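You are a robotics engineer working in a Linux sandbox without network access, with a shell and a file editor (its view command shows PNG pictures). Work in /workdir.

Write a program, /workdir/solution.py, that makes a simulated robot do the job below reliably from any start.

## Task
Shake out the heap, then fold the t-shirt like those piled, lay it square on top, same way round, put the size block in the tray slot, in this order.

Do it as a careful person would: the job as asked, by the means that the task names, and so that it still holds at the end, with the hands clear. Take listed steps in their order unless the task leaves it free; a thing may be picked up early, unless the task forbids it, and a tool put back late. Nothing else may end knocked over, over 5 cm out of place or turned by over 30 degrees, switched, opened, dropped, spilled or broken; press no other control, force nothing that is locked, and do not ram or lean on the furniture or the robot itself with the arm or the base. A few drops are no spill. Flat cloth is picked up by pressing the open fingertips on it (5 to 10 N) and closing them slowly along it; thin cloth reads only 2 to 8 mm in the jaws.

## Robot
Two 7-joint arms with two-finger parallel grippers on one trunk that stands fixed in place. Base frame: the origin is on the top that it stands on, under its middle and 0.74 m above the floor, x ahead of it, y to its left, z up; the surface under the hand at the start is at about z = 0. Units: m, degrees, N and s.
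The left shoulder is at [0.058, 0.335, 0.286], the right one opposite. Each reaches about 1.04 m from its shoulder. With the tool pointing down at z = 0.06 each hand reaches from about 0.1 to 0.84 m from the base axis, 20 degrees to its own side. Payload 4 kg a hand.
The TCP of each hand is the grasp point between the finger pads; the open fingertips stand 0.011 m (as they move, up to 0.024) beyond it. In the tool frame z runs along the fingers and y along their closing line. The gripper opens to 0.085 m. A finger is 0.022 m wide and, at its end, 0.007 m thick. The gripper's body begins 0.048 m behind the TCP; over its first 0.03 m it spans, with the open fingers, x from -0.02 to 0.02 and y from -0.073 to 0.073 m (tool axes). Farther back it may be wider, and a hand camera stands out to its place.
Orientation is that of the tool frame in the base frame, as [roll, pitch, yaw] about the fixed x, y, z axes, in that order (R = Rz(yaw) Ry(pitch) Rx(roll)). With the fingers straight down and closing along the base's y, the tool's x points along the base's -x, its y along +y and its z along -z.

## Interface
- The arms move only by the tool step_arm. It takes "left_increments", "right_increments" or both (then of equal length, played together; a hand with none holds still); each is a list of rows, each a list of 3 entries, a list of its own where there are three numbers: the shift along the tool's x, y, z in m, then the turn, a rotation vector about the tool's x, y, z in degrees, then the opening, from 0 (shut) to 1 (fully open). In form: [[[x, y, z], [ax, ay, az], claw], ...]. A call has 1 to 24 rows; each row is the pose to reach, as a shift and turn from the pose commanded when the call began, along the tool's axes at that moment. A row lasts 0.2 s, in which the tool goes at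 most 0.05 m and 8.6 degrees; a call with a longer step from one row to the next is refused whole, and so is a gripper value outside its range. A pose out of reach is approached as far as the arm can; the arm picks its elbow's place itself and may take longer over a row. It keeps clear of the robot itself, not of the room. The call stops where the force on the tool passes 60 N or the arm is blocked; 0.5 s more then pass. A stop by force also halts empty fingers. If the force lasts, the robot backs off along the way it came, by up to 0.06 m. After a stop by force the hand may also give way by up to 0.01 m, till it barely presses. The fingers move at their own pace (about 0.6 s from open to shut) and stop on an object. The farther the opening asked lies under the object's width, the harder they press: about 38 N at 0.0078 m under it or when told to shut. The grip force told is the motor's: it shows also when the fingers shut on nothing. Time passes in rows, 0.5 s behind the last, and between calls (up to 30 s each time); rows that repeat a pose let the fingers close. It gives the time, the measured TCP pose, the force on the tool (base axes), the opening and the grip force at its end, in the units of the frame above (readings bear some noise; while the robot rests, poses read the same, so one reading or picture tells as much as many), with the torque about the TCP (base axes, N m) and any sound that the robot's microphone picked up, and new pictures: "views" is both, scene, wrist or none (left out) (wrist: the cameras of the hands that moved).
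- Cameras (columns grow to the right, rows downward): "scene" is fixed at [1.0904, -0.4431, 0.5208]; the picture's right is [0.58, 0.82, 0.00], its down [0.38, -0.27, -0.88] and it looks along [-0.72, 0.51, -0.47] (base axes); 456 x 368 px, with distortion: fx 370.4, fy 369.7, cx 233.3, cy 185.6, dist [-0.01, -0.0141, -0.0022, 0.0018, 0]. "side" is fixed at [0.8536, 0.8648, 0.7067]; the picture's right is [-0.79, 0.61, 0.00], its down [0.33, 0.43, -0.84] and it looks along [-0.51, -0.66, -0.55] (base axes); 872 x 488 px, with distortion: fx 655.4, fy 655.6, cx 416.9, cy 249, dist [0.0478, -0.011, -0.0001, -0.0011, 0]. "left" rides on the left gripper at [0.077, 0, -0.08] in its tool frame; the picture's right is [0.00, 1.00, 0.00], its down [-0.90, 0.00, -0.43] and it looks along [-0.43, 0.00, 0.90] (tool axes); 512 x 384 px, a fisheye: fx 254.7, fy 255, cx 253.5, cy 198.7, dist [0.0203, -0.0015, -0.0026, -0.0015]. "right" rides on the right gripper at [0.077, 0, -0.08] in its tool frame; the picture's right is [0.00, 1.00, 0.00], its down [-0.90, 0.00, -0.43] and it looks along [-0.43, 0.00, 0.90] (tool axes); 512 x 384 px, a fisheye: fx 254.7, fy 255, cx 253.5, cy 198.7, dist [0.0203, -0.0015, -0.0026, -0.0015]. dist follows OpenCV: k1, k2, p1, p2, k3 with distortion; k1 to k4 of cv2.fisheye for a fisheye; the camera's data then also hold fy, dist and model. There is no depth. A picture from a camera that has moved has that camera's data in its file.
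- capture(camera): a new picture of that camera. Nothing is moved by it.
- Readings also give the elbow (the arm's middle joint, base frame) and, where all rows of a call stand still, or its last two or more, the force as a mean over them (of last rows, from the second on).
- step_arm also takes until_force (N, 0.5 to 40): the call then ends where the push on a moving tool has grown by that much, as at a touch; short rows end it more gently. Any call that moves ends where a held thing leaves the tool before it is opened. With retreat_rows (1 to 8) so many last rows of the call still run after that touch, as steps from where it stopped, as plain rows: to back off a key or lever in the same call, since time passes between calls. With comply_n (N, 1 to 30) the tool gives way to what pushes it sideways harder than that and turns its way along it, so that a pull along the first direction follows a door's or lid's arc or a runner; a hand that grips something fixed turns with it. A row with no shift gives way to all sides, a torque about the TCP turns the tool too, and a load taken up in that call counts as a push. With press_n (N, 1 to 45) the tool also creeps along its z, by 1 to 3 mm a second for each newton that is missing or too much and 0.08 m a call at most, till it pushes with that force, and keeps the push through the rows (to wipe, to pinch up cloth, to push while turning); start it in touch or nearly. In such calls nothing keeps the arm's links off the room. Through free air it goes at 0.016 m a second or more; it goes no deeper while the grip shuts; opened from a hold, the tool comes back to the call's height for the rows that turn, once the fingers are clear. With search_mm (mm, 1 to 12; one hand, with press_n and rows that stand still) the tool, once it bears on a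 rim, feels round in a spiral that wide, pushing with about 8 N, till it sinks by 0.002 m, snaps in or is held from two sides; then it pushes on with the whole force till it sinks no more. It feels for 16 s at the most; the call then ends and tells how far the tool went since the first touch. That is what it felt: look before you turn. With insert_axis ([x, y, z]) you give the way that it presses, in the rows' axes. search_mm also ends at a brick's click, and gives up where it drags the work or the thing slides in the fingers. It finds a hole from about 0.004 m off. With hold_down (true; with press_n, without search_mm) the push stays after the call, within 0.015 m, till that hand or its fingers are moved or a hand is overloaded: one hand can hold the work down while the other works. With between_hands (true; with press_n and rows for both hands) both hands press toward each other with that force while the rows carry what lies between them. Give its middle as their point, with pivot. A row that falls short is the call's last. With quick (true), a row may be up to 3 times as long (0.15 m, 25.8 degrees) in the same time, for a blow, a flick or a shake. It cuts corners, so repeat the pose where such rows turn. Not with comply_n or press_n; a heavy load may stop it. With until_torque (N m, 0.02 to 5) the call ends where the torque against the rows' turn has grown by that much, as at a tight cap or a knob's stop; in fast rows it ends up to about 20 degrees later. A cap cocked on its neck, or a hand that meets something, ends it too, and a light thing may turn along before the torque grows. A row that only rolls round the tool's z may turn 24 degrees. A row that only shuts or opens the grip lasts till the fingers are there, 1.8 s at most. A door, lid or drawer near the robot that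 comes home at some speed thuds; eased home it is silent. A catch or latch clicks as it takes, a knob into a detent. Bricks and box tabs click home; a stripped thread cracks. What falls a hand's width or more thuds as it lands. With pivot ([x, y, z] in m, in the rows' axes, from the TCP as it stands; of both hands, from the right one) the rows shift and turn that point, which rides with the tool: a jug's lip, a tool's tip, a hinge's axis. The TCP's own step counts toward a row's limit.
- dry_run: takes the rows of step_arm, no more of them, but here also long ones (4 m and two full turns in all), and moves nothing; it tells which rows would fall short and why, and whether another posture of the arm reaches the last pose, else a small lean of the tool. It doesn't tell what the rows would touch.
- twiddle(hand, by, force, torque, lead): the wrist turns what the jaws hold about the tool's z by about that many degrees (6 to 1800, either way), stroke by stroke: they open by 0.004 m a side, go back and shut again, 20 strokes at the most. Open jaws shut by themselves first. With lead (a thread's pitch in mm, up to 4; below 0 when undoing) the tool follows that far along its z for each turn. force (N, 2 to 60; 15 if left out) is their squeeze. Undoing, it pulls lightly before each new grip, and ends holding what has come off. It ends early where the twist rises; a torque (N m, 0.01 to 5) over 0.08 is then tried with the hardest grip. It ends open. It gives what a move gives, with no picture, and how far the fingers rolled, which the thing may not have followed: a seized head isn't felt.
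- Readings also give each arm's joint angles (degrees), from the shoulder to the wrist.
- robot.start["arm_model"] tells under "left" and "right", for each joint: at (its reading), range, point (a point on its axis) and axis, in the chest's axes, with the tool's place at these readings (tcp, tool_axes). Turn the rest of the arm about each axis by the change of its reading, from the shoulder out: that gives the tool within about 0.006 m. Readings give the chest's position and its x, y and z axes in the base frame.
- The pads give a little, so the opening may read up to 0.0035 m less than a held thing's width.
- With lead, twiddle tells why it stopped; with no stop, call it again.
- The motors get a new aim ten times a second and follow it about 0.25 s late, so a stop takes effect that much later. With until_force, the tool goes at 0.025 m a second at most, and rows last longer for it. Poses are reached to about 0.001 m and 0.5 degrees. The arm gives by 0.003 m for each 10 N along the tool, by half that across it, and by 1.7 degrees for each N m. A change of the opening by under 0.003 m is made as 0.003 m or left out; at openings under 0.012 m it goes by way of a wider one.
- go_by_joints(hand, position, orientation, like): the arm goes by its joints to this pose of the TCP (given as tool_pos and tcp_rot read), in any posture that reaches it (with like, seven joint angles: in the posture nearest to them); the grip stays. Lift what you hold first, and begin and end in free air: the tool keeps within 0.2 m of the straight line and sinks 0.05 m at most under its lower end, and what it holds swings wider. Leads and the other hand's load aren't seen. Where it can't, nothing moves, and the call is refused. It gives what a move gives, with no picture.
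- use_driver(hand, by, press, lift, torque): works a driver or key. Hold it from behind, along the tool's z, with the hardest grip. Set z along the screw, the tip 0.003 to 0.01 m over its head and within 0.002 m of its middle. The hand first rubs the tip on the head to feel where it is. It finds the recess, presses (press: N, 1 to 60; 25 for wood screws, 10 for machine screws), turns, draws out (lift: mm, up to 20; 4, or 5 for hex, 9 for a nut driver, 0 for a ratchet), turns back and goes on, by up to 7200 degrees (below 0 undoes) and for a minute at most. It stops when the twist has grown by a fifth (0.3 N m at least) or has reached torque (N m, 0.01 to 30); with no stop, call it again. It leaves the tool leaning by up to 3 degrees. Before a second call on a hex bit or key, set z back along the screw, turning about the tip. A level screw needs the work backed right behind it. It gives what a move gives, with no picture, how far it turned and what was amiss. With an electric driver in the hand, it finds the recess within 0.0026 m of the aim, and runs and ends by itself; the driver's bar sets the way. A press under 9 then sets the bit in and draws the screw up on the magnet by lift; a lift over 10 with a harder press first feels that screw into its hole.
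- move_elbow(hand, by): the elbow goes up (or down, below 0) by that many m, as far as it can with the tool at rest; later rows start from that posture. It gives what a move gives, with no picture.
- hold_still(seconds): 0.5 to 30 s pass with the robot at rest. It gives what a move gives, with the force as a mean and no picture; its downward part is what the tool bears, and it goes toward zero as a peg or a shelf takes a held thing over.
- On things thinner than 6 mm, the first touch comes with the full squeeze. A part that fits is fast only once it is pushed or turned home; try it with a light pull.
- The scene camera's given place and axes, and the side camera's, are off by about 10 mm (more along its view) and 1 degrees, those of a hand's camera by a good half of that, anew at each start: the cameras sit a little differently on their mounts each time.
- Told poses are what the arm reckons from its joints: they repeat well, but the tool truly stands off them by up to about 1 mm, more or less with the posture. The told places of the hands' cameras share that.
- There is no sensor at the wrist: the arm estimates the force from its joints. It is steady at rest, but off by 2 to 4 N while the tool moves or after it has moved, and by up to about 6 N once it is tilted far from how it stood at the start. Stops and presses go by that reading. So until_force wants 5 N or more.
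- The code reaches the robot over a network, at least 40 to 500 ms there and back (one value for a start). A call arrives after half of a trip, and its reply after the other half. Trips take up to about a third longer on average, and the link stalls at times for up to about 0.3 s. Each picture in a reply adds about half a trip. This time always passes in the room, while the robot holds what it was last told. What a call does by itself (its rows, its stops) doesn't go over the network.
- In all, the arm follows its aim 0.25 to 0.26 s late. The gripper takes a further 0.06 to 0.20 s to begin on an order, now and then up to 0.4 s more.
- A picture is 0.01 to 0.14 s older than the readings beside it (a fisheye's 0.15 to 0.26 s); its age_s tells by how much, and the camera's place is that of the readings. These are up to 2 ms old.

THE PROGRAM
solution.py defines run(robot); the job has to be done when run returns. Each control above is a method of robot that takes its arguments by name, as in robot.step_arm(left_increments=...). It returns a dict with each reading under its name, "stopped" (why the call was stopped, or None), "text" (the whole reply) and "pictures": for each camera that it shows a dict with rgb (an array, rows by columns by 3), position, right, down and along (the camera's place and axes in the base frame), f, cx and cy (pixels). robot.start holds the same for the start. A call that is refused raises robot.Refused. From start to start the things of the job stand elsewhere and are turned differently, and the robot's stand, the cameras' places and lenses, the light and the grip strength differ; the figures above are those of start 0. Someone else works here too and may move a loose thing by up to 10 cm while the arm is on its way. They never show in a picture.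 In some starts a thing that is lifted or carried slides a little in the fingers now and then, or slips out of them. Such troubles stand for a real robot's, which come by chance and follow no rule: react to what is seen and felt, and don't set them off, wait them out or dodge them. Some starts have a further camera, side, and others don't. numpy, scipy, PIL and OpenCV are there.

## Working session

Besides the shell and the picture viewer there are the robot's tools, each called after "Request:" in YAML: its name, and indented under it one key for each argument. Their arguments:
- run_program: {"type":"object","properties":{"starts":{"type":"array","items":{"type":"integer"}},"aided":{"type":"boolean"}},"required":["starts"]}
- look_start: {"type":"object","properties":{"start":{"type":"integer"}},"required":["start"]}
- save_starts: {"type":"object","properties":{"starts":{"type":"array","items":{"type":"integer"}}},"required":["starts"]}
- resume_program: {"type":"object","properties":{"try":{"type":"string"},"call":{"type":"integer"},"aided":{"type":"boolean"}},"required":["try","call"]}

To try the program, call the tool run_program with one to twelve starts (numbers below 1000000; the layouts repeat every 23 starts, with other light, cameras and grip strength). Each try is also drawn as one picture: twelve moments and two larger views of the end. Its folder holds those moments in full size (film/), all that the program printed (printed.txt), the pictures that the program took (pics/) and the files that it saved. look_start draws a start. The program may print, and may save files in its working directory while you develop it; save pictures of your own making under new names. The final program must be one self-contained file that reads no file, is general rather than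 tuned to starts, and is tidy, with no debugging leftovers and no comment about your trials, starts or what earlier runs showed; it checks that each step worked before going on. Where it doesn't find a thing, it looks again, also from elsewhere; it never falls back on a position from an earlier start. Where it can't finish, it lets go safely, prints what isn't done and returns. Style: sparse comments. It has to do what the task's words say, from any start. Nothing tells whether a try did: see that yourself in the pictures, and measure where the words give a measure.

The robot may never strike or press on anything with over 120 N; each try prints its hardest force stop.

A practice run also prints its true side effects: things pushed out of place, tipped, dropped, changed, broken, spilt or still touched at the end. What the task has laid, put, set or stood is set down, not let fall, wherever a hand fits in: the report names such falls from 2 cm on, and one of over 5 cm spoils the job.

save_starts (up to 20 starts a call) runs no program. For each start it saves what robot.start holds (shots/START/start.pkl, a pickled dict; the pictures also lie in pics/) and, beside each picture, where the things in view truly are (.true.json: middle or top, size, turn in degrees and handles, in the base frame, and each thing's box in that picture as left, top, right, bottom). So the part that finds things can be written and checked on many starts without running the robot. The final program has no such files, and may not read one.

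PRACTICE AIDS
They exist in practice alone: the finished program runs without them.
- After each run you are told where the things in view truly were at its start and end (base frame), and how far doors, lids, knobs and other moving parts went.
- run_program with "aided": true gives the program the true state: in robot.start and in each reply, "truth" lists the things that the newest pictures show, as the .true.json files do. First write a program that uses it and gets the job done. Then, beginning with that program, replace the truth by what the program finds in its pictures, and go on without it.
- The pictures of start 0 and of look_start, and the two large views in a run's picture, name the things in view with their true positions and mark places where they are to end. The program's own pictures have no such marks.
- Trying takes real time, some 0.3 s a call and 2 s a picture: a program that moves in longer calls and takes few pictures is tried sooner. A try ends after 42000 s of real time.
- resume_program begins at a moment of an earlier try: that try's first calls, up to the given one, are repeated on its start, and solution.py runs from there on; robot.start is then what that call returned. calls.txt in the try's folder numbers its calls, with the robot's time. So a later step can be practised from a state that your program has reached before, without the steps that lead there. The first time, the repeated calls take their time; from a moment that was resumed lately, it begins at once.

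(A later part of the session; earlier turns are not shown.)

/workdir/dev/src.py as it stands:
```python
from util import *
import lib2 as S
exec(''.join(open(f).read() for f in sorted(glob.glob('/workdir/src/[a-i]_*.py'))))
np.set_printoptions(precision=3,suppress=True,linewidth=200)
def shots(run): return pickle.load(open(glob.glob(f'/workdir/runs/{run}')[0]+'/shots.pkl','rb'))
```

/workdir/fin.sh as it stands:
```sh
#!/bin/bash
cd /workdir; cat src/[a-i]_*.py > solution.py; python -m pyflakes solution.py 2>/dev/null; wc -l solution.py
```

```bash
cd /workdir && sed -n 940,1220p solution.py
```

```text
            left_side = -1 if self.is_face_up(neck) else 1
            if abs(nearest(neck.angle + 90 * (1 - left_side), 0)) > 75:
                self.take_tip("right", cloth, cloth.nearest(neck.world(HALF_OUTLINE[6] * (1, -left_side))))
                cloth = self.open_up()
                continue
            cloth, neck = self.lay_flat(cloth, neck, left_side)
            neck, miss = cloth.fit(np.r_[NECK_EDGE, HEM_EDGE], neck)
            if miss < 0.005 and self.is_face_up(neck):
                return cloth, neck
        raise Trouble("the shirt could not be laid flat")


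# ---------------------------------------------------------------- folding and stacking

class Folding(ClothHands):
    """From the flat shirt to a folded one on the pile."""

    WIDTH, FOLDED = 0.177, 0.212  # between the side creases; from the neck to the halving crease
    IN_PADS = 0.017  # so much of a pinched crease is between the fingers
    INSET, ROLL = 0.027, 22  # how far inside its edges the strip is pinched; the hands' roll that keeps it taut

    def zigzag(self, goal, floor):
        """The stops that lay a shirt, hung by one side crease, down one way and back over itself."""
        turn = 0.16 - 1.5 * self.WIDTH - self.IN_PADS
        return [(goal.moved(turn + 0.23), floor + 0.37), (goal.moved(turn), floor + 0.16), (goal.moved(self.WIDTH / 2 - 0.015), floor + 0.02)]

    def fold_sides(self, cloth, neck):
        """Lift the shirt along one side's crease, so that this side hangs behind the front.

        Laid down one way and then back, the front comes to lie over both sides. Gives the strip's neck.
        """
        half, hem = self.WIDTH / 2, cloth.fit(HEM_EDGE, neck)[0]
        neck = cloth.fit(NECK_EDGE, neck)[0]
        grips = {"right": neck.moved(-0.025, half, 90), "left": hem.moved(0.018 - LENGTH, half, 90)}
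        outline = both_sides(np.array([(0.11, 0), (0.11, 0.22), (-0.12, 0.22), (-0.12, 0)]))
        goal = self.find_room(cloth, outline, Frame(np.array([0.46, 0.0]), -60))
        stops = self.zigzag(goal, 0.0)
        self.take(grips, stops)
        start, reach = self.span()
        reach += 0.003
        self.carry([(start, 0.12), stops[0]], reach, 1.5)
        self.carry([(stops[0][0], stops[0][1] + dz) for dz in (0.05, 0.05, -0.01, -0.01, 0.05, 0.05, 0, 0, 0, 0, 0)], reach, 2)
        self.carry(stops[1:], reach, 0.65)
        self.release(HANDS, 0.02 * ray(goal.angle), 0.3)
        return goal.moved(0, -reach - 0.024, -90)

    def take_strip(self, neck, stops):
        """Pinch all layers of the strip at both ends of the crease that halves it."""
        for opening in (0.65, 0.8, 0.8):
            strip = self.see(neck.world((-LENGTH / 2, 0)), 0.008, 0.48)
            box, size = box_around(strip.points)
            neck, miss = strip.fit(NECK_EDGE[np.abs(NECK_EDGE[:, 1]) < 0.066], neck)
            require(np.abs(size - (LENGTH + 0.018, self.WIDTH + 0.006)).max() < 0.025 and miss < 0.004
                    and abs(box.local(neck.origin)[1]) < 0.02, "the sides were not folded neatly")
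            crease = Frame(neck.origin, nearest(box.angle, neck.angle, 180) + 180).moved(self.FOLDED)
            local = crease.local(strip.points)
            across = local[np.abs(local[:, 0]) < 0.015, 1]
            grips = {"left": crease.moved(0, across.max() - self.INSET), "right": crease.moved(0, across.min() + self.INSET)}
            self.take(grips, stops, 0.006, opening, 9, yaws=180)
            if min(map(self.arms.width, HANDS)) > 0.0052:
                return
            self.release(HANDS)
        raise Trouble("the pinch did not catch all layers")

    def stack(self, neck):
        """Lift the strip across its middle, which folds it in half, and draw it onto the pile."""
        self.cell.look_at_pile()
        last, length = self.cell.pile.moved(-0.082, -0.002, 180), self.FOLDED - self.IN_PADS + 0.014
        first, z = last.moved(-length - 0.02), PILE_Z + length + 0.02
        self.take_strip(neck, [(first, z), (last, PILE_Z + 0.025)])
        start, half = self.span()
        self.carry([(start, 0.1), (start, z)], half + 0.002, 0.8, self.ROLL)
        self.carry([(first, z)] * 3, half + 0.002, 1.0, self.ROLL)
        self.carry([(first.moved(0.02), z - 0.025), (last, PILE_Z + 0.025)], half + 0.002, 0.6, self.ROLL)
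        self.release(HANDS, 0.02 * ray(last.angle), 0.35)

    def is_neat(self):
        """Whether the shirt covers the pile squarely, with its collar on top and in the middle."""
        cell = self.cell
        view = cell.look_at_stack()
        require(view, "the shirt did not stay on the pile")
        grid, mask = stack_mask(view, cell.tray, PILE_Z + 0.012)
        require(mask is not None, "the pile was not seen")
        local = cell.pile.local(grid.xy[mask])
        low, high = local.min(0), local.max(0)
        overhang = np.array([-low, high]) - cell.pile_size / 2
        fill = mask.sum() * grid.step ** 2 / (high - low).prod()
        neck = cell.pile.moved(high[0] - 0.014, (low[1] + high[1]) / 2)
        collar = max(collar_strength(view, neck.moved(0, side), PILE_Z + 0.02) for side in (-0.005, 0.005))
        return overhang.max() < 0.016 and overhang.sum(0).max() < 0.025 and fill > 0.865 and collar > 0.007

    def take_off(self):
        """Bring the shirt from the pile back to the table."""
        self.take({"right": self.cell.pile.moved(-0.03)}, z=PILE_Z + 0.012, opening=0.65)
        self.move(right=at(z=0.15))
        self.put_down()

    def fetch(self):
        """The shirt on the table, brought back there first if it has been left on the pile."""
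        place = np.array([0.4, self.lane + 0.25])
        try:
            return self.see(place, 0.04)
        except Trouble:
            if not self.cell.look_at_stack():
                raise
        self.take_off()
        return self.see(place, 0.04)

# ---------------------------------------------------------------- the size block

class BlockWork:
    GRIP_Z = 0.0105  # the fingertips stay above the slot's rim
    LOW, HIGH = 0.038, 0.11  # heights of the block's underside that clear the tray and the pile

    def __init__(self, cell):
        self.cell, self.arms = cell, cell.arms
        self.floor = 0.0

    def slot(self):
        return self.cell.tray.moved(SLOT_OFFSET, turn=90)

    def spot(self, view, around, reach):
        """The block on the table, or on the tray or the pile if it has fallen there."""
        cell = self.cell
        for guess in np.arange(0, 0.11, 0.025):
            block, floor = find_block(view, around, reach, guess)
            if block:
                on_tray = box_distance(cell.tray.local(block.origin), TRAY_HALF) < 0.012
                floor = max(floor, SLOT_Z) if on_tray else 0.0
                block = find_block(view, around, reach, floor)[0]
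            if block:
                cell.block, self.floor = block, floor
                return block
        return None

    def find(self):
        cell = self.cell
        places = [(cell.block.origin, 0.3, 0)] if cell.block else []
        places += [(cell.tray.world((-0.2, 0)), 0.45, turn) for turn in (0, 70)]
        places += [(cell.tray.origin, 0.5, -60), (np.array([0.42, 0.1]), 0.5, 0), (np.array([0.25, -0.1]), 0.45, -70)]
        for xy, distance, turn in places:
            if self.spot(cell.look("right", xy, distance, turn), xy, distance):
                return cell.block
        raise Trouble("the size block was not found")

    def grip_pose(self, block):
        """The pose for gripping the block across, from which the slot can be reached too."""
        slot, best = self.slot(), []
        for shift in (0.0, 0.015, -0.015):
            for half_turn in (0, 180):
                turn = nearest(slot.angle - block.angle, 0, 180)
                turn -= half_turn * np.sign(turn)
                stages = [{"right": np.r_[block.world((shift, 0)), self.floor + self.GRIP_Z, 0]},
                          {"right": np.r_[slot.world((shift, 0)), self.GRIP_Z, turn]}]
                poses, cost = self.arms.choose(stages, {"right": block.angle + 90}, yaws=180)
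                best.append((cost + 60 * abs(shift), poses["right"], turn))
        _, pose, turn = min(best, key=lambda option: option[0])
        pose[2] += 0.011 * np.sin(np.radians(norm(pose[4:6])))
        pose[6] = 0.62
        return pose, turn

    def pick_up(self, block):
        """Gives the gripping pose, the block's frame at that moment and the turn to the slot."""
        for _ in range(3):
            pose, turn = self.grip_pose(block)
            above = back_off(pose, 0.06)
            self.arms.move(2, right=[at(above[:2], self.floor + 0.16, above[3], above[6], above[4:6]), above, at()])
            seen = self.spot(self.cell.snap("right"), block.origin, 0.17) or block
            still = norm(seen.origin - block.origin) < 0.008 and abs(nearest(seen.angle - block.angle, 0, 180)) < 6
            block = seen
            if still:
                pose, turn = self.grip_pose(block)
                if not self.arms.move(right=[back_off(pose, 0.03)]) or not self.arms.move(right=pose, until_force=10):
                    return None
                self.arms.move(right=[at(claw=0.2), at()])
                return (self.arms.pose("right"), block, turn) if self.gripped() else None
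        return None

    def gripped(self):
        return abs(self.arms.width("right") - BLOCK[1]) < 0.006

    def beside_tray(self, along):
        """A place on the tray's free side."""
        tray = self.cell.tray
        return tray.world((along, np.sign(tray.local(SHOULDER["left"])[1]) * (TRAY_HALF[1] + 0.06)))

    def set_down(self, grip, block, turn):
        """Carry the block low round the pile and lower it into the slot or, failing that, onto the table."""
        cell, arms, slot = self.cell, self.arms, self.slot()
        held, under = Frame(grip[:2], grip[3]), grip[2] - self.floor
        turned = Frame(np.zeros(2), nearest(slot.angle, grip[3] + turn, 180))
        offset, lean = held.local(block.origin) * (1, 0), turned.world(held.local(grip[:2] + grip[4:6]))

        def over(place, z):
            return at(place - turned.world(offset), under + z, turned.angle, None, lean)

        out = self.beside_tray(cell.tray.local(grip[:2])[0])
        crosses_pile = box_distance(cell.pile.local(np.linspace(grip[:2], out, 20)), cell.pile_size / 2).min() < 0.03
        z = under + (self.HIGH if crosses_pile else self.LOW)
        arrived = (arms.move(right=[at(z=z, lean=grip[4:6]), at(out, z, lean=grip[4:6]), over(self.beside_tray(SLOT_OFFSET), self.LOW)])
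                   and arms.move(0.6, right=[over(slot.origin, self.LOW), at()]))
        for across in (0.0, 0.003, -0.003):
            if not arrived or not self.gripped():
                break
            pose, aim = arms.pose("right"), slot.world((0, across))
            end = block_end(cell.snap("right"), Frame(pose[:2], pose[3]), pose[2] - under + BLOCK[2])
            if end:
                offset = np.array([BLOCK[0] / 2 - end, 0])
            arms.move(right=over(aim, 0.024))
            arms.move(0.25, right=over(aim, SLOT_Z - 0.003), until_force=6)
            if arms.pose("right")[2] < under + SLOT_Z + 0.005:
                return
            arms.move(right=[over(aim, self.LOW), at()])
        if self.gripped():
            spare = self.beside_tray(0.05)
            arms.move(right=[at(z=under + self.HIGH, lean=arms.pose("right")[4:6]), over(spare, self.HIGH), over(spare, 0.02)])
            arms.move(0.25, right=over(spare, -0.002), until_force=6)

    def let_go(self):
        pose = self.arms.pose("right")
        self.arms.move(right=[at(z=pose[2] + 0.003, claw=0.52, lean=pose[4:6]), at()])
        self.arms.move(right=[at(z=pose[2] + 0.04, lean=pose[4:6]), at(z=0.16, lean=pose[4:6])])

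    def is_home(self):
        slot = self.slot()
        view = self.cell.look("right", slot.origin, 0.3)
        if not self.cell.follow_tray(view):
            self.cell.look_at_pile()
        block = find_block(view, slot.origin, 0.2, SLOT_Z)[0]
        self.cell.block = block or self.cell.block
        corners = block and self.slot().local(block.world(BLOCK[:2] / 2 * [(1, 1), (1, -1), (-1, 1), (-1, -1)]))
        return bool(block) and (np.abs(corners) < (0.057, 0.024)).all()

    def run(self):
        cell = self.cell
        self.arms.boxes = FIXED + [(cell.pile, cell.pile_size / 2, PILE_Z + 0.03)]
        for _ in range(6):
            held = self.pick_up(self.find())
            if held:
                self.set_down(*held)
            self.let_go()
            if held and self.is_home():
                return
            cell.look_at_pile()
        raise Trouble("the size block is not in the slot")



# ---------------------------------------------------------------- the job

def stack_shirt(cell):
    """Shake out, fold and stack the shirt, starting over where a step fails; says whether it lies neatly."""
    spreading, folding = Spreading(cell), Folding(cell)
    for spare in reversed(range(ATTEMPTS)):
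        try:
            folding.stack(folding.fold_sides(*spreading.run(folding.fetch())))
            neat = folding.is_neat()
            if neat or not spare or cell.arms.state["t"] > PATIENCE:
                return neat
            print("Starting over: the shirt does not lie neatly on the pile.")
            folding.take_off()
        except Trouble as trouble:
            folding.put_down()
            if not spare or cell.arms.state["t"] > PATIENCE:
                raise
            print(f"Starting over: {trouble}.")


def run(robot):
    cell = Cell(robot)
    to_do = ["folding the shirt and laying it on the pile", "putting the size block in the slot"]
    try:
        cell.survey()
        if not stack_shirt(cell):
            print("Not done: the shirt is on the pile, but not neatly.")
        del to_do[0]
        BlockWork(cell).run()
    except Trouble as trouble:
        print(f"Not done: {'; '.join(to_do)} ({trouble}).")
    cell.clear_hands()
```

```bash
cd /workdir && cp solution.py dev/solution_pre025.py && cp -r src dev/src_025 && cat src/z_dev.py && ./mk.sh x8 && python -c "import ast;ast.parse(open('solution.py').read())"
```

```text
# ======== practice harness ========
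import time as _time, pickle as _pickle, sys as _sys, traceback as _tb
np.set_printoptions(precision=3, suppress=True, linewidth=200)
class Spy:
    def __init__(s, robot):
        s.robot=robot; s.start=robot.start; s.Refused=robot.Refused; s.r=robot.start
        s.f=open('log.txt','w'); s.n=0; s.t0=_time.time(); s.shots=[]; s.truth=robot.start.get('truth'); s.arms=None
    def who(s):
        f=_sys._getframe(2); names=[]
        while f and len(names)<3:
            if f.f_code.co_name not in('play','move','snap','<lambda>','<listcomp>','<genexpr>','call','run','main'): names.append(f.f_code.co_name)
            f=f.f_back
        return '<'.join(names[:2])
    def log(s,*a): print('[%d|%.1f|%.0f]'%(s.n,s.r['t'],_time.time()-s.t0),*a,file=s.f,flush=True)
    def __getattr__(s,name):
        def call(**kw):
            tag=s.who(); r=getattr(s.robot,name)(**kw); s.n+=1
            if name=='dry_run': return r
            if r.get('truth') is not None and r.get('pictures'): s.truth=r['truth']
            if 't' in r: s.r=r
            if name=='capture':
                c=kw['camera']; s.shots.append(dict(tag=tag,cam=c,pic=r['pictures'][c],truth=s.truth,n=s.n,pair=s.arms.pair() if s.arms else None)); s.log('capture',c,tag,'#%d'%(len(s.shots)-1))
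                return r
            rows=max(len(kw.get(h+'_increments',())) for h in HANDS)
            s.log(name if name!='step_arm' else '',tag,'(%d)'%rows,{k:v for k,v in kw.items() if k in('quick','press_n','until_force')} or '',(r['stopped'] or '')[:150],[l[:200] for l in r['text'].split('\n') if ':' not in l[:24] and 'allow a turn' not in l and not l.startswith('stopped')] or '')
            if s.arms:
                s.arms.state=r
                for h in HANDS:
                    if h+'_increments' in kw or kw.get('hand')==h:
                        print('      ',h[0],np.round(s.arms.pose(h),3).tolist(),'F',r[h+'_ft_force'],'w',r[h+'_gripper_width'],'j',np.round(r[h+'_joint angles']).astype(int).tolist(),file=s.f,flush=True)
            if name=='step_arm':
                for cam in s.watch(tag,kw):
                    try: q=s.robot.capture(camera=cam); s.n+=1
                    except Exception: continue
                    if q.get('truth') is not None: s.truth=q['truth']
                    s.shots.append(dict(tag='w:'+tag,cam=cam,pic=q['pictures'][cam],truth=s.truth,n=s.n,pair=s.arms.pair())); s.log('watch',cam,'#%d'%(len(s.shots)-1))
                if _time.time()-s.t0>s.limit: s.limit=1e9; raise TimeoutError
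            return r
        return call
    limit=1e9
    def watch(s,tag,kw): return ()
    def tell(s,tag=''):
        x=s.thing('orange club t-shirt'); s.log('TRUTH',tag,x and {k:v for k,v in x.items() if k not in('name','box')}); s.dump()
    def dump(s): _pickle.dump(s.shots,open('shots.pkl','wb'))
    def thing(s,name):
        for T in [x['truth'] for x in s.shots[::-1]]+[s.start.get('truth')]:
            for x in T or ():
                if x['name']==name: return x
def which(robot):
    p=robot.start['left_tool_pos']
    return min(STARTS,key=lambda k:np.abs(np.array(STARTS[k])-p).sum())
STARTS= {0: [0.4202, 0.6242, 0.3153], 1: [0.4425, 0.5938, 0.2784], 2: [0.4624, 0.5318, 0.3555], 3: [0.3779, 0.4682, 0.3587], 4: [0.4295, 0.618, 0.3079], 5: [0.3978, 0.504, 0.2855], 6: [0.4101, 0.2081, 0.3095], 7: [0.4567, 0.0523, 0.3743], 8: [0.4461, 0.4774, 0.3491], 9: [0.4457, 0.441, 0.2718], 10: [0.4974, 0.4381, 0.2675], 11: [0.3979, 0.4256, 0.3387], 12: [0.4529, 0.0787, 0.3181], 13: [0.5007, 0.2119, 0.2717], 14: [0.4436, 0.4398, 0.3303], 15: [0.4, 0.4824, 0.3402], 16: [0.3844, 0.4951, 0.3615], 17: [0.4144, 0.6281, 0.2821], 18: [0.3609, 0.4555, 0.3503], 19: [0.4901, 0.4232, 0.3024], 20: [0.3685, 0.5077, 0.3395], 21: [0.4018, 0.4884, 0.2966], 22: [0.4994, 0.5185, 0.3106], 23: [0.4718, 0.4886, 0.3033], 24: [0.4215, 0.6237, 0.2968], 25: [0.411, 0.4879, 0.2919], 26: [0.5025, 0.5768, 0.2779], 27: [0.4324, 0.4541, 0.3694], 28: [0.451, 0.6019, 0.3016], 29: [0.4368, 0.1439, 0.3098], 30: [0.4565, 0.0513, 0.375], 31: [0.4295, 0.3334, 0.273], 32: [0.4598, 0.4262, 0.3708], 33: [0.4288, 0.4571, 0.3425], 34: [0.4906, 0.56, 0.3103], 35: [0.4522, 0.0832, 0.3242], 36: [0.457, 0.2947, 0.3615], 37: [0.523, 0.5482, 0.2676], 38: [0.4474, 0.4395, 0.3557], 39: [0.4003, 0.4823, 0.3202]}
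```

Request:
run_program:
  starts: [9,15,16,19,22,1,5,21,7,12]
  aided: true

```text
start 9: the program ran to its end; ended at 332 s after 135 calls; force stops 0; side effects: none; picture: runs/025_start9/film.png
truly, at the start (base frame, m): orange club t-shirt middle [0.56, 0.573, 0.034], its own corners (two of the hem, then the upper outer ends) [[0.519, 0.517, 0.002], [0.553, 0.561, 0.001], [0.653, 0.539, 0.001], [0.459, 0.574, 0.005]], the middle of its top edge [0.619, 0.643, 0.002], 21% lying open; size block middle [0.087, -0.055, 0.011], turned 45.0 degrees; tray slot top [0.371, -0.261, 0.004], turned 50.0 degrees; folded orange club t-shirt middle [0.247, -0.154, 0.035], turned 52.0 degrees; folded orange club t-shirt middle [0.249, -0.163, 0.014], turned 49.0 degrees; shirt tray middle [0.268, -0.176, 0.007], turned 50.0 degrees
truly, at the end (base frame, m): orange club t-shirt middle [0.257, -0.162, 0.063], its own corners (two of the hem, then the upper outer ends) [[0.165, -0.133, 0.056], [0.211, -0.116, 0.057], [0.212, -0.139, 0.056], [0.257, -0.095, 0.078]], the middle of its top edge [0.174, -0.089, 0.047], 26% lying open; size block middle [0.372, -0.26, 0.015], turned 50.0 degrees; tray slot top [0.371, -0.261, 0.004], turned 50.0 degrees
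fit 0.0074 forced; l 0.22; r 0.46; fit 0.0037 forced; r 0.48; fit 0.0011 forced; l 0.28; r 0.43; r hang 0.46; fit 0.0011 ;

start 15: the program ran to its end; ended at 405 s after 157 calls; force stops 0; side effects: none; picture: runs/025_start15/film.png
truly, at the start (base frame, m): orange club t-shirt middle [0.629, 0.521, 0.034], its own corners (two of the hem, then the upper outer ends) [[0.584, 0.469, 0.002], [0.621, 0.511, 0.001], [0.718, 0.48, 0.001], [0.528, 0.53, 0.005]], the middle of its top edge [0.693, 0.586, 0.002], 21% lying open; size block middle [0.093, -0.069, 0.011], turned -110.0 degrees; tray slot top [0.362, -0.316, 0.004], turned 46.0 degrees; folded orange club t-shirt middle [0.247, -0.199, 0.035], turned 47.0 degrees; folded orange club t-shirt middle [0.248, -0.208, 0.014], turned 44.0 degrees; shirt tray middle [0.267, -0.222, 0.007], turned 46.0 degrees
truly, at the end (base frame, m): orange club t-shirt middle [0.259, -0.209, 0.059], its own corners (two of the hem, then the upper outer ends) [[0.159, -0.182, 0.05], [0.215, -0.119, 0.049], [0.237, -0.17, 0.051], [0.26, -0.146, 0.06]], the middle of its top edge [0.173, -0.129, 0.047], 28% lying open; size block middle [0.364, -0.315, 0.015], turned -133.0 degrees; tray slot top [0.362, -0.316, 0.004], turned 46.0 degrees; folded orange club t-shirt middle [0.247, -0.199, 0.035], turned 47.0 degrees; shirt tray middle [0.267, -0.222, 0.007], turned 46.0 degrees; folded orange club t-shirt middle [0.248, -0.208, 0.014], turned 44.0 degrees
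fit 0.0076 forced; l 0.22; r 0.45; fit 0.0014 forced; r 0.43; fit 0.0015 forced; l 0.20; r 0.41; r hang 0.41; fit 0.0021 ; r 0.43; r hang 0.43; fit 0.0017 ;

start 16: the program ran to its end; ended at 1124 s after 434 calls; force stops 0; side effects: none; picture: runs/025_start16/film.png
truly, at the start (base frame, m): orange club t-shirt middle [0.629, 0.513, 0.034], its own corners (two of the hem, then the upper outer ends) [[0.574, 0.471, 0.002], [0.619, 0.504, 0.001], [0.708, 0.455, 0.001], [0.532, 0.542, 0.005]], the middle of its top edge [0.705, 0.563, 0.002], 21% lying open; size block middle [0.133, -0.021, 0.011], turned 59.0 degrees; tray slot top [0.359, -0.312, 0.004], turned 42.0 degrees; folded orange club t-shirt middle [0.251, -0.189, 0.035], turned 43.0 degrees; folded orange club t-shirt middle [0.251, -0.197, 0.014], turned 41.0 degrees; shirt tray middle [0.269, -0.213, 0.007], turned 42.0 degrees
truly, at the end (base frame, m): orange club t-shirt middle [0.265, -0.196, 0.059], its own corners (two of the hem, then the upper outer ends) [[0.152, -0.177, 0.05], [0.227, -0.107, 0.056], [0.197, -0.187, 0.058], [0.269, -0.125, 0.07]], the middle of its top edge [0.202, -0.102, 0.047], 28% lying open; size block middle [0.363, -0.314, 0.015], turned 42.0 degrees; tray slot top [0.363, -0.316, 0.004], turned 42.0 degrees; folded orange club t-shirt middle [0.258, -0.194, 0.035], turned 43.0 degrees; shirt tray middle [0.273, -0.217, 0.007], turned 42.0 degrees; folded orange club t-shirt middle [0.256, -0.201, 0.014], turned 41.0 degrees
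fit 0.0076 forced; l 0.21; r 0.43; fit 0.0025 forced; r 0.44; fit 0.0015 forced; l 0.37; r 0.43; r hang 0.42; fit 0.0057 ; r 0.46; fit 0.0022 ; Starting over: the shirt does not lie neatly on the pile.
fit 0.0084 ; l 0.22; r 0.36; r hang 0.36; fit 0.0076 ; r 0.33; r hang 0.33; fit 0.0075 ; l 0.20; r 0.37; r hang 0.38; fit 0.0069 ; r 0.45; fit 0.0069 ; l 0.25; r 0.44; fit 0.0028 ; Starting over: the shirt could not be laid flat.
fit 0.0051 ; l 0.24; r 0.42; r hang 0.42; fit 0.0053 ; r 0.31; r hang 0.32; fit 0.0048 ; l 0.20; r 0.44; fit 0.0068 ; r 0.37; r hang 0.47; fit 0.0013 ; Not done: the shirt is on the pile, but not neatly.

start 19: the program ran to its end; ended at 745 s after 276 calls; force stops 0; side effects: none; picture: runs/025_start19/film.png
truly, at the start (base frame, m): orange club t-shirt middle [0.601, 0.476, 0.034], its own corners (two of the hem, then the upper outer ends) [[0.562, 0.419, 0.002], [0.594, 0.465, 0.001], [0.694, 0.446, 0.001], [0.5, 0.474, 0.005]], the middle of its top edge [0.658, 0.548, 0.002], 21% lying open; size block middle [0.116, -0.049, 0.011], turned -173.0 degrees; tray slot top [0.378, -0.313, 0.004], turned 49.0 degrees; folded orange club t-shirt middle [0.257, -0.203, 0.035], turned 50.0 degrees; folded orange club t-shirt middle [0.258, -0.211, 0.014], turned 47.0 degrees; shirt tray middle [0.277, -0.225, 0.007], turned 49.0 degrees
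truly, at the end (base frame, m): orange club t-shirt middle [0.267, -0.204, 0.063], its own corners (two of the hem, then the upper outer ends) [[0.163, -0.186, 0.063], [0.234, -0.126, 0.05], [0.216, -0.174, 0.053], [0.263, -0.152, 0.082]], the middle of its top edge [0.186, -0.133, 0.047], 27% lying open; size block middle [0.379, -0.312, 0.015], turned -131.0 degrees; tray slot top [0.378, -0.313, 0.004], turned 49.0 degrees; folded orange club t-shirt middle [0.257, -0.203, 0.035], turned 50.0 degrees; shirt tray middle [0.277, -0.225, 0.007], turned 49.0 degrees; folded orange club t-shirt middle [0.258, -0.211, 0.014], turned 47.0 degrees
fit 0.0077 forced; l 0.22; r 0.47; fit 0.0016 forced; r 0.46; fit 0.0019 forced; l 0.35; r 0.42; r hang 0.43; fit 0.0062 ; r 0.44; fit 0.0073 ; l 0.36; r 0.34; r hang 0.34; fit 0.0073 ; r 0.45; Starting over: the shirt could not be laid flat.
fit 0.0044 ; l 0.23; r 0.41; r hang 0.45; fit 0.0013 ; r 0.41; r hang 0.39; fit 0.0066 ; l 0.25; r 0.41; r hang 0.41; fit 0.0033 ;

start 22: the program ran to its end; ended at 451 s after 157 calls; force stops 0; side effects: none; picture: runs/025_start22/film.png
truly, at the start (base frame, m): orange club t-shirt middle [0.24, 0.625, 0.034], its own corners (two of the hem, then the upper outer ends) [[0.263, 0.56, 0.002], [0.245, 0.613, 0.001], [0.319, 0.683, 0.001], [0.182, 0.542, 0.005]], the middle of its top edge [0.215, 0.713, 0.002], 21% lying open; size block middle [0.254, -0.059, 0.011], turned -41.0 degrees; tray slot top [0.635, -0.102, 0.004], turned 93.0 degrees; folded orange club t-shirt middle [0.472, -0.106, 0.035], turned 94.0 degrees; folded orange club t-shirt middle [0.478, -0.111, 0.014], turned 91.0 degrees; shirt tray middle [0.502, -0.108, 0.007], turned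 93.0 degrees
truly, at the end (base frame, m): orange club t-shirt middle [0.486, -0.105, 0.062], its own corners (two of the hem, then the upper outer ends) [[0.4, -0.153, 0.053], [0.396, -0.096, 0.057], [0.447, -0.121, 0.052], [0.449, -0.05, 0.071]], the middle of its top edge [0.373, -0.111, 0.047], 26% lying open; size block middle [0.636, -0.102, 0.015], turned -87.0 degrees; tray slot top [0.635, -0.102, 0.004], turned 93.0 degrees; green cloth middle [0.227, -0.3, 0.021], its own corners [[0.192, -0.216, 0.023], [0.319, -0.256, 0.003], [0.259, -0.276, 0.043], [0.134, -0.287, 0.001]], 30% lying open
fit 0.0076 forced; l 0.25; r 0.47; fit 0.0012 forced; r 0.43; fit 0.0019 forced; l 0.22; r 0.41; r hang 0.41; fit 0.0020 ; r 0.41; r hang 0.43; fit 0.0014 ;

start 1: the program ran to its end; ended at 618 s after 212 calls; force stops 0; side effects: none; picture: runs/025_start1/film.png
truly, at the start (base frame, m): orange club t-shirt middle [0.186, 0.61, 0.034], its own corners (two of the hem, then the upper outer ends) [[0.182, 0.541, 0.002], [0.186, 0.596, 0.001], [0.281, 0.632, 0.001], [0.101, 0.555, 0.005]], the middle of its top edge [0.197, 0.701, 0.002], 21% lying open; size block middle [0.302, -0.176, 0.011], turned 18.0 degrees; tray slot top [0.678, -0.126, 0.004], turned 100.0 degrees; folded orange club t-shirt middle [0.517, -0.151, 0.035], turned 101.0 degrees; folded orange club t-shirt middle [0.524, -0.155, 0.014], turned 99.0 degrees
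truly, at the end (base frame, m): orange club t-shirt middle [0.528, -0.149, 0.064], its own corners (two of the hem, then the upper outer ends) [[0.451, -0.201, 0.052], [0.446, -0.153, 0.056], [0.495, -0.185, 0.051], [0.466, -0.119, 0.07]], the middle of its top edge [0.425, -0.184, 0.047], 27% lying open; size block middle [0.679, -0.124, 0.015], turned 100.0 degrees; tray slot top [0.678, -0.126, 0.004], turned 100.0 degrees; green cloth middle [0.277, -0.35, 0.021], its own corners [[0.242, -0.266, 0.023], [0.369, -0.306, 0.003], [0.309, -0.326, 0.043], [0.184, -0.337, 0.001]], 30% lying open
fit 0.0076 forced; l 0.24; r 0.45; fit 0.0011 forced; r 0.43; r hang 0.43; fit 0.0023 forced; l 0.36; r 0.42; r hang 0.42; fit 0.0068 ; Starting over: the pinch caught no cloth.
fit 0.0066 ; l 0.27; r 0.39; r hang 0.38; fit 0.0061 ; r 0.35; r hang 0.39; fit 0.0021 ; r 0.43; fit 0.0014 ;

start 5: the program ran to its end; ended at 443 s after 159 calls; force stops 0; side effects: none; picture: runs/025_start5/film.png
truly, at the start (base frame, m): orange club t-shirt middle [0.203, 0.603, 0.034], its own corners (two of the hem, then the upper outer ends) [[0.19, 0.535, 0.002], [0.201, 0.59, 0.001], [0.301, 0.613, 0.001], [0.111, 0.56, 0.005]], the middle of its top edge [0.226, 0.692, 0.002], 21% lying open; size block middle [0.332, -0.14, 0.011], turned -91.0 degrees; tray slot top [0.687, -0.132, 0.004], turned 94.0 degrees; folded orange club t-shirt middle [0.524, -0.14, 0.035], turned 95.0 degrees; folded orange club t-shirt middle [0.53, -0.145, 0.014], turned 92.0 degrees; shirt tray middle [0.554, -0.141, 0.007], turned 94.0 degrees
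truly, at the end (base frame, m): orange club t-shirt middle [0.534, -0.138, 0.062], its own corners (two of the hem, then the upper outer ends) [[0.458, -0.178, 0.058], [0.456, -0.14, 0.059], [0.488, -0.16, 0.054], [0.471, -0.106, 0.077]], the middle of its top edge [0.423, -0.126, 0.047], 27% lying open; size block middle [0.687, -0.133, 0.015], turned -87.0 degrees; tray slot top [0.687, -0.132, 0.004], turned 94.0 degrees; green cloth middle [0.277, -0.35, 0.021], its own corners [[0.242, -0.266, 0.023], [0.369, -0.306, 0.003], [0.309, -0.326, 0.043], [0.184, -0.337, 0.001]], 30% lying open
fit 0.0078 forced; l 0.24; r 0.47; fit 0.0013 forced; r 0.42; r hang 0.45; fit 0.0017 forced; l 0.37; r 0.39; r hang 0.40; fit 0.0067 ; r 0.40; r hang 0.45; fit 0.0011 ;

start 21: the program ran to its end; ended at 385 s after 157 calls; force stops 0; side effects: none; picture: runs/025_start21/film.png
truly, at the start (base frame, m): orange club t-shirt middle [0.284, 0.575, 0.034], its own corners (two of the hem, then the upper outer ends) [[0.293, 0.506, 0.002], [0.286, 0.562, 0.001], [0.373, 0.615, 0.001], [0.21, 0.506, 0.005]], the middle of its top edge [0.277, 0.666, 0.002], 21% lying open; size block middle [0.312, -0.103, 0.011], turned -83.0 degrees; tray slot top [0.669, -0.139, 0.004], turned 94.0 degrees; folded orange club t-shirt middle [0.506, -0.149, 0.035], turned 96.0 degrees; folded orange club t-shirt middle [0.513, -0.154, 0.014], turned 93.0 degrees; shirt tray middle [0.536, -0.149, 0.007], turned 94.0 degrees
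truly, at the end (base frame, m): orange club t-shirt middle [0.519, -0.148, 0.06], its own corners (two of the hem, then the upper outer ends) [[0.44, -0.204, 0.054], [0.427, -0.149, 0.051], [0.481, -0.169, 0.062], [0.474, -0.107, 0.059]], the middle of its top edge [0.406, -0.165, 0.049], 27% lying open; size block middle [0.669, -0.135, 0.015], turned -83.0 degrees; tray slot top [0.669, -0.139, 0.004], turned 94.0 degrees; green cloth middle [0.277, -0.35, 0.021], its own corners [[0.242, -0.266, 0.023], [0.369, -0.306, 0.003], [0.309, -0.326, 0.043], [0.184, -0.337, 0.001]], 30% lying open
fit 0.0076 forced; l 0.25; r 0.44; fit 0.0012 forced; r 0.43; fit 0.0014 forced; l 0.21; r 0.42; r hang 0.43; fit 0.0024 ; r 0.41; r hang 0.44; fit 0.0012 ;

start 7: the program ran to its end; ended at 457 s after 170 calls; force stops 0; side effects: none; picture: runs/025_start7/film.png
truly, at the start (base frame, m): orange club t-shirt middle [0.241, 0.311, 0.034], its own corners (two of the hem, then the upper outer ends) [[0.245, 0.242, 0.002], [0.243, 0.298, 0.001], [0.334, 0.344, 0.001], [0.163, 0.248, 0.005]], the middle of its top edge [0.242, 0.403, 0.002], 21% lying open; size block middle [0.247, -0.489, 0.011], turned 22.0 degrees; tray slot top [0.615, -0.452, 0.004], turned 92.0 degrees; green cloth middle [0.227, -0.65, 0.021], its own corners [[0.192, -0.566, 0.023], [0.319, -0.606, 0.003], [0.259, -0.626, 0.043], [0.134, -0.637, 0.001]], 30% lying open; folded orange club t-shirt middle [0.452, -0.456, 0.035], turned 94.0 degrees; folded orange club t-shirt middle [0.458, -0.461, 0.014], turned 91.0 degrees; shirt tray middle [0.482, -0.458, 0.007], turned 92.0 degrees
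truly, at the end (base frame, m): orange club t-shirt middle [0.467, -0.453, 0.06], its own corners (two of the hem, then the upper outer ends) [[0.399, -0.491, 0.056], [0.377, -0.454, 0.053], [0.436, -0.472, 0.065], [0.413, -0.424, 0.072]], the middle of its top edge [0.354, -0.452, 0.047], 28% lying open; size block middle [0.615, -0.453, 0.015], turned -88.0 degrees; tray slot top [0.615, -0.452, 0.004], turned 92.0 degrees; folded orange club t-shirt middle [0.452, -0.456, 0.035], turned 94.0 degrees; folded orange club t-shirt middle [0.458, -0.461, 0.014], turned 91.0 degrees; shirt tray middle [0.482, -0.458, 0.007], turned 92.0 degrees; green cloth middle [0.227, -0.65, 0.021], its own corners [[0.192, -0.566, 0.023], [0.319, -0.606, 0.003], [0.259, -0.626, 0.043], [0.134, -0.637, 0.001]], 30% lying open
fit 0.0077 forced; l 0.23; r 0.47; fit 0.0011 forced; r 0.45; fit 0.0012 forced; l 0.25; r 0.44; fit 0.0074 ; r 0.47; fit 0.0014 ; r 0.39; r hang 0.39; fit 0.0017 ;

start 12: the program ran to its end; ended at 603 s after 207 calls; force stops 0; side effects: none; picture: runs/025_start12/film.png
truly, at the start (base frame, m): orange club t-shirt middle [0.305, 0.288, 0.034], its own corners (two of the hem, then the upper outer ends) [[0.305, 0.218, 0.002], [0.306, 0.274, 0.001], [0.398, 0.316, 0.001], [0.223, 0.227, 0.005]], the middle of its top edge [0.309, 0.379, 0.002], 21% lying open; size block middle [0.317, -0.425, 0.011], turned 71.0 degrees; tray slot top [0.685, -0.483, 0.004], turned 92.0 degrees; folded orange club t-shirt middle [0.522, -0.485, 0.035], turned 93.0 degrees; folded orange club t-shirt middle [0.528, -0.49, 0.014], turned 90.0 degrees; shirt tray middle [0.552, -0.487, 0.007], turned 92.0 degrees
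truly, at the end (base frame, m): orange club t-shirt middle [0.532, -0.481, 0.062], its own corners (two of the hem, then the upper outer ends) [[0.457, -0.517, 0.053], [0.451, -0.459, 0.053], [0.499, -0.492, 0.052], [0.481, -0.432, 0.069]], the middle of its top edge [0.415, -0.475, 0.047], 27% lying open; size block middle [0.688, -0.483, 0.015], turned 92.0 degrees; tray slot top [0.685, -0.483, 0.004], turned 92.0 degrees; folded orange club t-shirt middle [0.522, -0.485, 0.035], turned 93.0 degrees; folded orange club t-shirt middle [0.528, -0.49, 0.014], turned 90.0 degrees; shirt tray middle [0.552, -0.487, 0.007], turned 92.0 degrees; green cloth middle [0.277, -0.65, 0.021], its own corners [[0.242, -0.566, 0.023], [0.369, -0.606, 0.003], [0.309, -0.626, 0.043], [0.184, -0.637, 0.001]], 30% lying open
truly, parts that move: flat brown box right lid wing turns from 90 (shut) to 0 (open) degrees: 0 at the start, 0 to 0 on the way, 0 at the end; flat brown box right side turns from 90 (shut) to 0 (open) degrees: 0 at the start, 0 to 0 on the way, 0 at the end
fit 0.0078 forced; l 0.23; r 0.48; fit 0.0011 forced; r 0.46; fit 0.0013 forced; l 0.25; r 0.44; fit 0.0071 ; r 0.48; fit 0.0010 ; r 0.39; r hang 0.39; fit 0.0040 ; r 0.45; Starting over: the shirt could not be laid flat.
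fit 0.0022 ; r 0.44; fit 0.0011 ;
```

```bash
cd /workdir && ./fin.sh && cat dev/un.py dev/skew.py dev/hm.py dev/trl.py; ls runs/025_start16
```

```text
1219 solution.py
"""Replays the pictures of an unaided run."""
from src import *
import types,os
def pics(run,cam=None):
    return [f for f in sorted(glob.glob(f'/workdir/runs/{run}/pics/*.png')) if not os.path.basename(f).startswith('000') and (cam is None or f.endswith(cam+'.png'))]
def replay(run):
    R=pics(run,'right'); L=pics(run,'left')
    views=[View(load(f)) for f in R[2:5]]
    tray=fit_tray(views,rough_tray(views[:1])[0],mount_slack=1); mount=views[0].mount
    num=lambda f:int(os.path.basename(f)[:3])
    before=[f for f in R if num(f)<num(L[-1])][-1]; after=[f for f in R if num(f)>num(L[-1])]
    c=types.SimpleNamespace(tray=tray,arms=None)
    c.look=lambda *a:View(load(before),mount); v=Cell.look_at_pile(c); c.pile_top=top_pattern(View(load(R[5]),mount),c.pile)
    c.look=lambda *a:View(load(after[0]),mount); c.follow_tray=lambda v:Cell.follow_tray(c,v); c.look_at_stack=lambda:Cell.look_at_stack(c)
    return c,mount,after
def aligned(v,frame,half=(0.19,0.14),z=0.058,step=0.0008):
    a=np.arange(-half[0],half[0],step); b=np.arange(-half[1],half[1],step)
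    class G: xy=frame.world(np.stack(np.meshgrid(a,b,indexing='ij'),-1))
    im=bgr(v.plan(G,z,v.picture['rgb'])).copy()
    im=np.clip(im*(220/np.percentile(im[...,2],90)),0,255).astype(np.uint8)
    return im,lambda p:(int((p[1]+half[1])/step),int((p[0]+half[0])/step))
if __name__=='__main__':
    ims=[];lab=[]
    for k in sys.argv[2:]:
        run=f'{sys.argv[1]}_start{k}'; c,mount,after=replay(run)
        def tr(f,e,a):
            if f.f_code.co_name!='is_neat': return None
            if e=='return': L=f.f_locals; print(k,a,'overhang',np.round(L['overhang']*1000).ravel(),'size',np.round((L['high']-L['low'])*1000),'pile',np.round(c.pile_size*1000),'fill',round(L['fill'],3),'collar',round(L['collar'],4))
            return tr
        F=Folding(c); sys.settrace(tr); F.is_neat(); sys.settrace(None)
        im,px=aligned(c.look(),c.pile.moved(0.005),half=(0.15,0.13))
        cv2.rectangle(im,px((-0.1145,-0.0945)),px((0.1145,0.0945)),(255,255,255),1); cv2.line(im,px((0.06,0)),px((0.15,0)),(255,255,255),1)
        ims.append(im); lab.append(k)
    grid(ims,6,320,labels=lab)
from un import *
from multiprocessing import Pool
num=lambda f:int(os.path.basename(f)[:3])
def edges(local,x,w=0.012):
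    a=local[np.abs(local[:,0]-x)<w,1]; return np.array([a.min(),a.max()])
def one(a):
    run,strip=a
    F=pics(run); R=pics(run,'right'); L=pics(run,'left')
    V=[View(load(f)) for f in F[:8]]; tray=fit_tray(V[4:7],rough_tray(V[4:5])[0],mount_slack=1); mount=V[4].mount
    table,bare=map_table(V,tray); fit_tray(V[7:8],tray,tray_slack=0.001,mount_slack=1); lm=V[7].mount
    sf=[f for f in L if num(f)==strip][0] if strip else L[-1]
    before=[f for f in R if num(f)<num(sf)][-1]; after=[f for f in R if num(f)>num(sf)][0]
    c=types.SimpleNamespace(tray=tray,arms=None); c.look=lambda *a:View(load(before),mount); Cell.look_at_pile(c)
    v=View(load(after),mount); Cell.follow_tray(c,v); g,m=stack_mask(v,c.tray,PILE_Z+0.012); loc=c.pile.local(g.xy[m])
    top=np.array([edges(loc,x) for x in (-0.085,0,0.08)])
    v=View(load(sf),lm); s=find_cloth(v,table,tray,v.places(np.array([[256.,140]]),0)[0],0.008)
    box,size=box_around(s.points); best=None
    for t in (0,180):
        n,miss=s.fit(NECK_EDGE[np.abs(NECK_EDGE[:,1])<0.066],box.moved(turn=t).moved(size[0]/2-0.014))
        if best is None or miss<best[1]: best=n,miss
    neck=best[0]; fr=Frame(neck.origin,nearest(box.angle,neck.angle,180)); l=fr.local(s.points)
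    st=np.array([edges(l,x) for x in (-0.38,-0.212,-0.12,-0.035)]); mid=st[1].mean()
    return run,int(run.split('start')[1])%23,c.pile,top,st-mid,-mid,neck.angle-fr.angle,fr
if __name__=='__main__':
    runs=[(r.split('/')[-1],0) for p in sys.argv[1:] for r in sorted(glob.glob(f'/workdir/runs/{p}_start*')) if not r.endswith('017_start78')]
    if '017' in sys.argv: runs.append(('017_start88',87))
    for run,lay,pile,top,st,neck,na,fr in sorted(Pool(2).map(one,runs),key=lambda r:r[2].angle%360):
        print(run,'L%2d'%lay,'pile %.2f %.2f %4.0f'%(*pile.origin,pile.angle%360),'stack mid',np.round(top.mean(1)*1000).astype(int),'w',np.round(np.diff(top)[:,0]*1000).astype(int),'| strip mid',np.round(st.mean(1)*1000).astype(int),'w',np.round(np.diff(st)[:,0]*1000).astype(int),'neck %3.0f %3.0f'%(neck*1000,na),'at %.2f %.2f %4.0f'%(*fr.origin,fr.angle%360))
from un import *
def heights(views,frame,zs,half=(0.14,0.12),step=0.001,win=9):
    a=np.arange(-half[0],half[0],step); b=np.arange(-half[1],half[1],step)
    class G: xy=frame.world(np.stack(np.meshgrid(a,b,indexing='ij'),-1))
    L=[np.log(cv2.GaussianBlur(v.picture['rgb'].astype(np.float32).sum(-1),(0,0),0.6)+5) for v in views]
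    C=[v.colour('cloth') for v in views]
    S=[]
    g=lambda x,s:cv2.GaussianBlur(x,(0,0),s)
    for z in zs:
        P=[];M=[]
        for v,l,c in zip(views,L,C):
            m=np.float32(cv2.erode(np.uint8(v.plan(G,z,c)>0.9),np.ones((5,5)))); p=v.plan(G,z,l)
            h=(g(p*m,1.2)/(g(m,1.2)+1e-4)-g(p*m,4)/(g(m,4)+1e-4))*m
            P.append(h/np.sqrt(g(h*h,win)+1e-7)); M.append(m)
        s=sum(g(P[i]*P[j],win) for i in range(len(P)) for j in range(i)); S.append(s)
    S=np.array(S); H=np.array(zs)[S.argmax(0)]
    return ndimage.median_filter(H,9),S.max(0),views[0].plan(G,np.median(zs),C[0])>0.5
def show(H,m,lo,hi):
    im=cv2.applyColorMap(np.uint8(np.clip((H-lo)/(hi-lo),0,1)*255),cv2.COLORMAP_TURBO); im[~m]=0; return im
if __name__=='__main__':
    ims=[];lab=[]
    for k in sys.argv[2:]:
        run=f'{sys.argv[1]}_start{k}'; c,mount,after=replay(run); Folding(c).is_neat()
        if len(ims)<1:
            H,q,m=heights([View(load(f),mount) for f in pics(run,'right')[2:6]],c.pile,np.arange(0.02,0.065,0.001))
            mm=ndimage.binary_erosion(m,iterations=12); print('pile',np.percentile(H[mm],[5,25,50,75,95])-0.025,np.median(q[mm]))
            ims.append(show(H-0.025,m,0,0.05)); lab.append('pile')
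        H,q,m=heights([View(load(f),mount) for f in after],c.pile,np.arange(0.048,0.1,0.001))
        mm=ndimage.binary_erosion(m,iterations=12); print(k,np.percentile(H[mm],[5,25,50,75,95])-0.046,np.median(q[mm]))
        ims.append(show(H-0.046,m,0,0.05)); lab.append(k)
    grid(ims,7,270,labels=lab)
from un import *
from multiprocessing import Pool
num=lambda f:int(os.path.basename(f)[:3])
def one(run):
    F=pics(run); V=[View(load(f)) for f in F[:8]]; tray=fit_tray(V[4:7],rough_tray(V[4:5])[0],mount_slack=1); table,bare=map_table(V,tray)
    lane=max(tray.world(TRAY_HALF*[(1,1),(1,-1),(-1,1),(-1,-1)])[:,1].max()+0.27,0); out=[]
    k=[i for i,f in enumerate(F) if i>8 and f.endswith('right.png')][0]
    for f in F[k:k+3]:
        v=View(load(f)); 
        class G: xy=np.stack(np.meshgrid(np.arange(0.72,0.15,-0.003),lane+np.arange(0.36,-0.36,-0.003),indexing='ij'),-1)
        out.append(bgr(v.plan(G,0.006,v.picture['rgb'])))
    c=find_cloth(View(load(F[k+1])),table,tray,np.array([0.41,lane])); h=np.array([0.4,lane-0.25])
    return '%s %.2f %.2f'%(run[4:],lane,norm(c.farthest(h)-h)),np.vstack(out[1:])
if __name__=='__main__':
    runs=[r.split('/')[-1] for p in sys.argv[1:] for r in sorted(glob.glob(f'/workdir/runs/{p}_start*')) if not r.endswith('017_start78')]
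    R=Pool(2).map(one,runs); grid([r[1] for r in R],8,240,labels=[r[0] for r in R])
calls.txt
film
film.png
log.txt
pics
printed.txt
shots.pkl
solution.py
```

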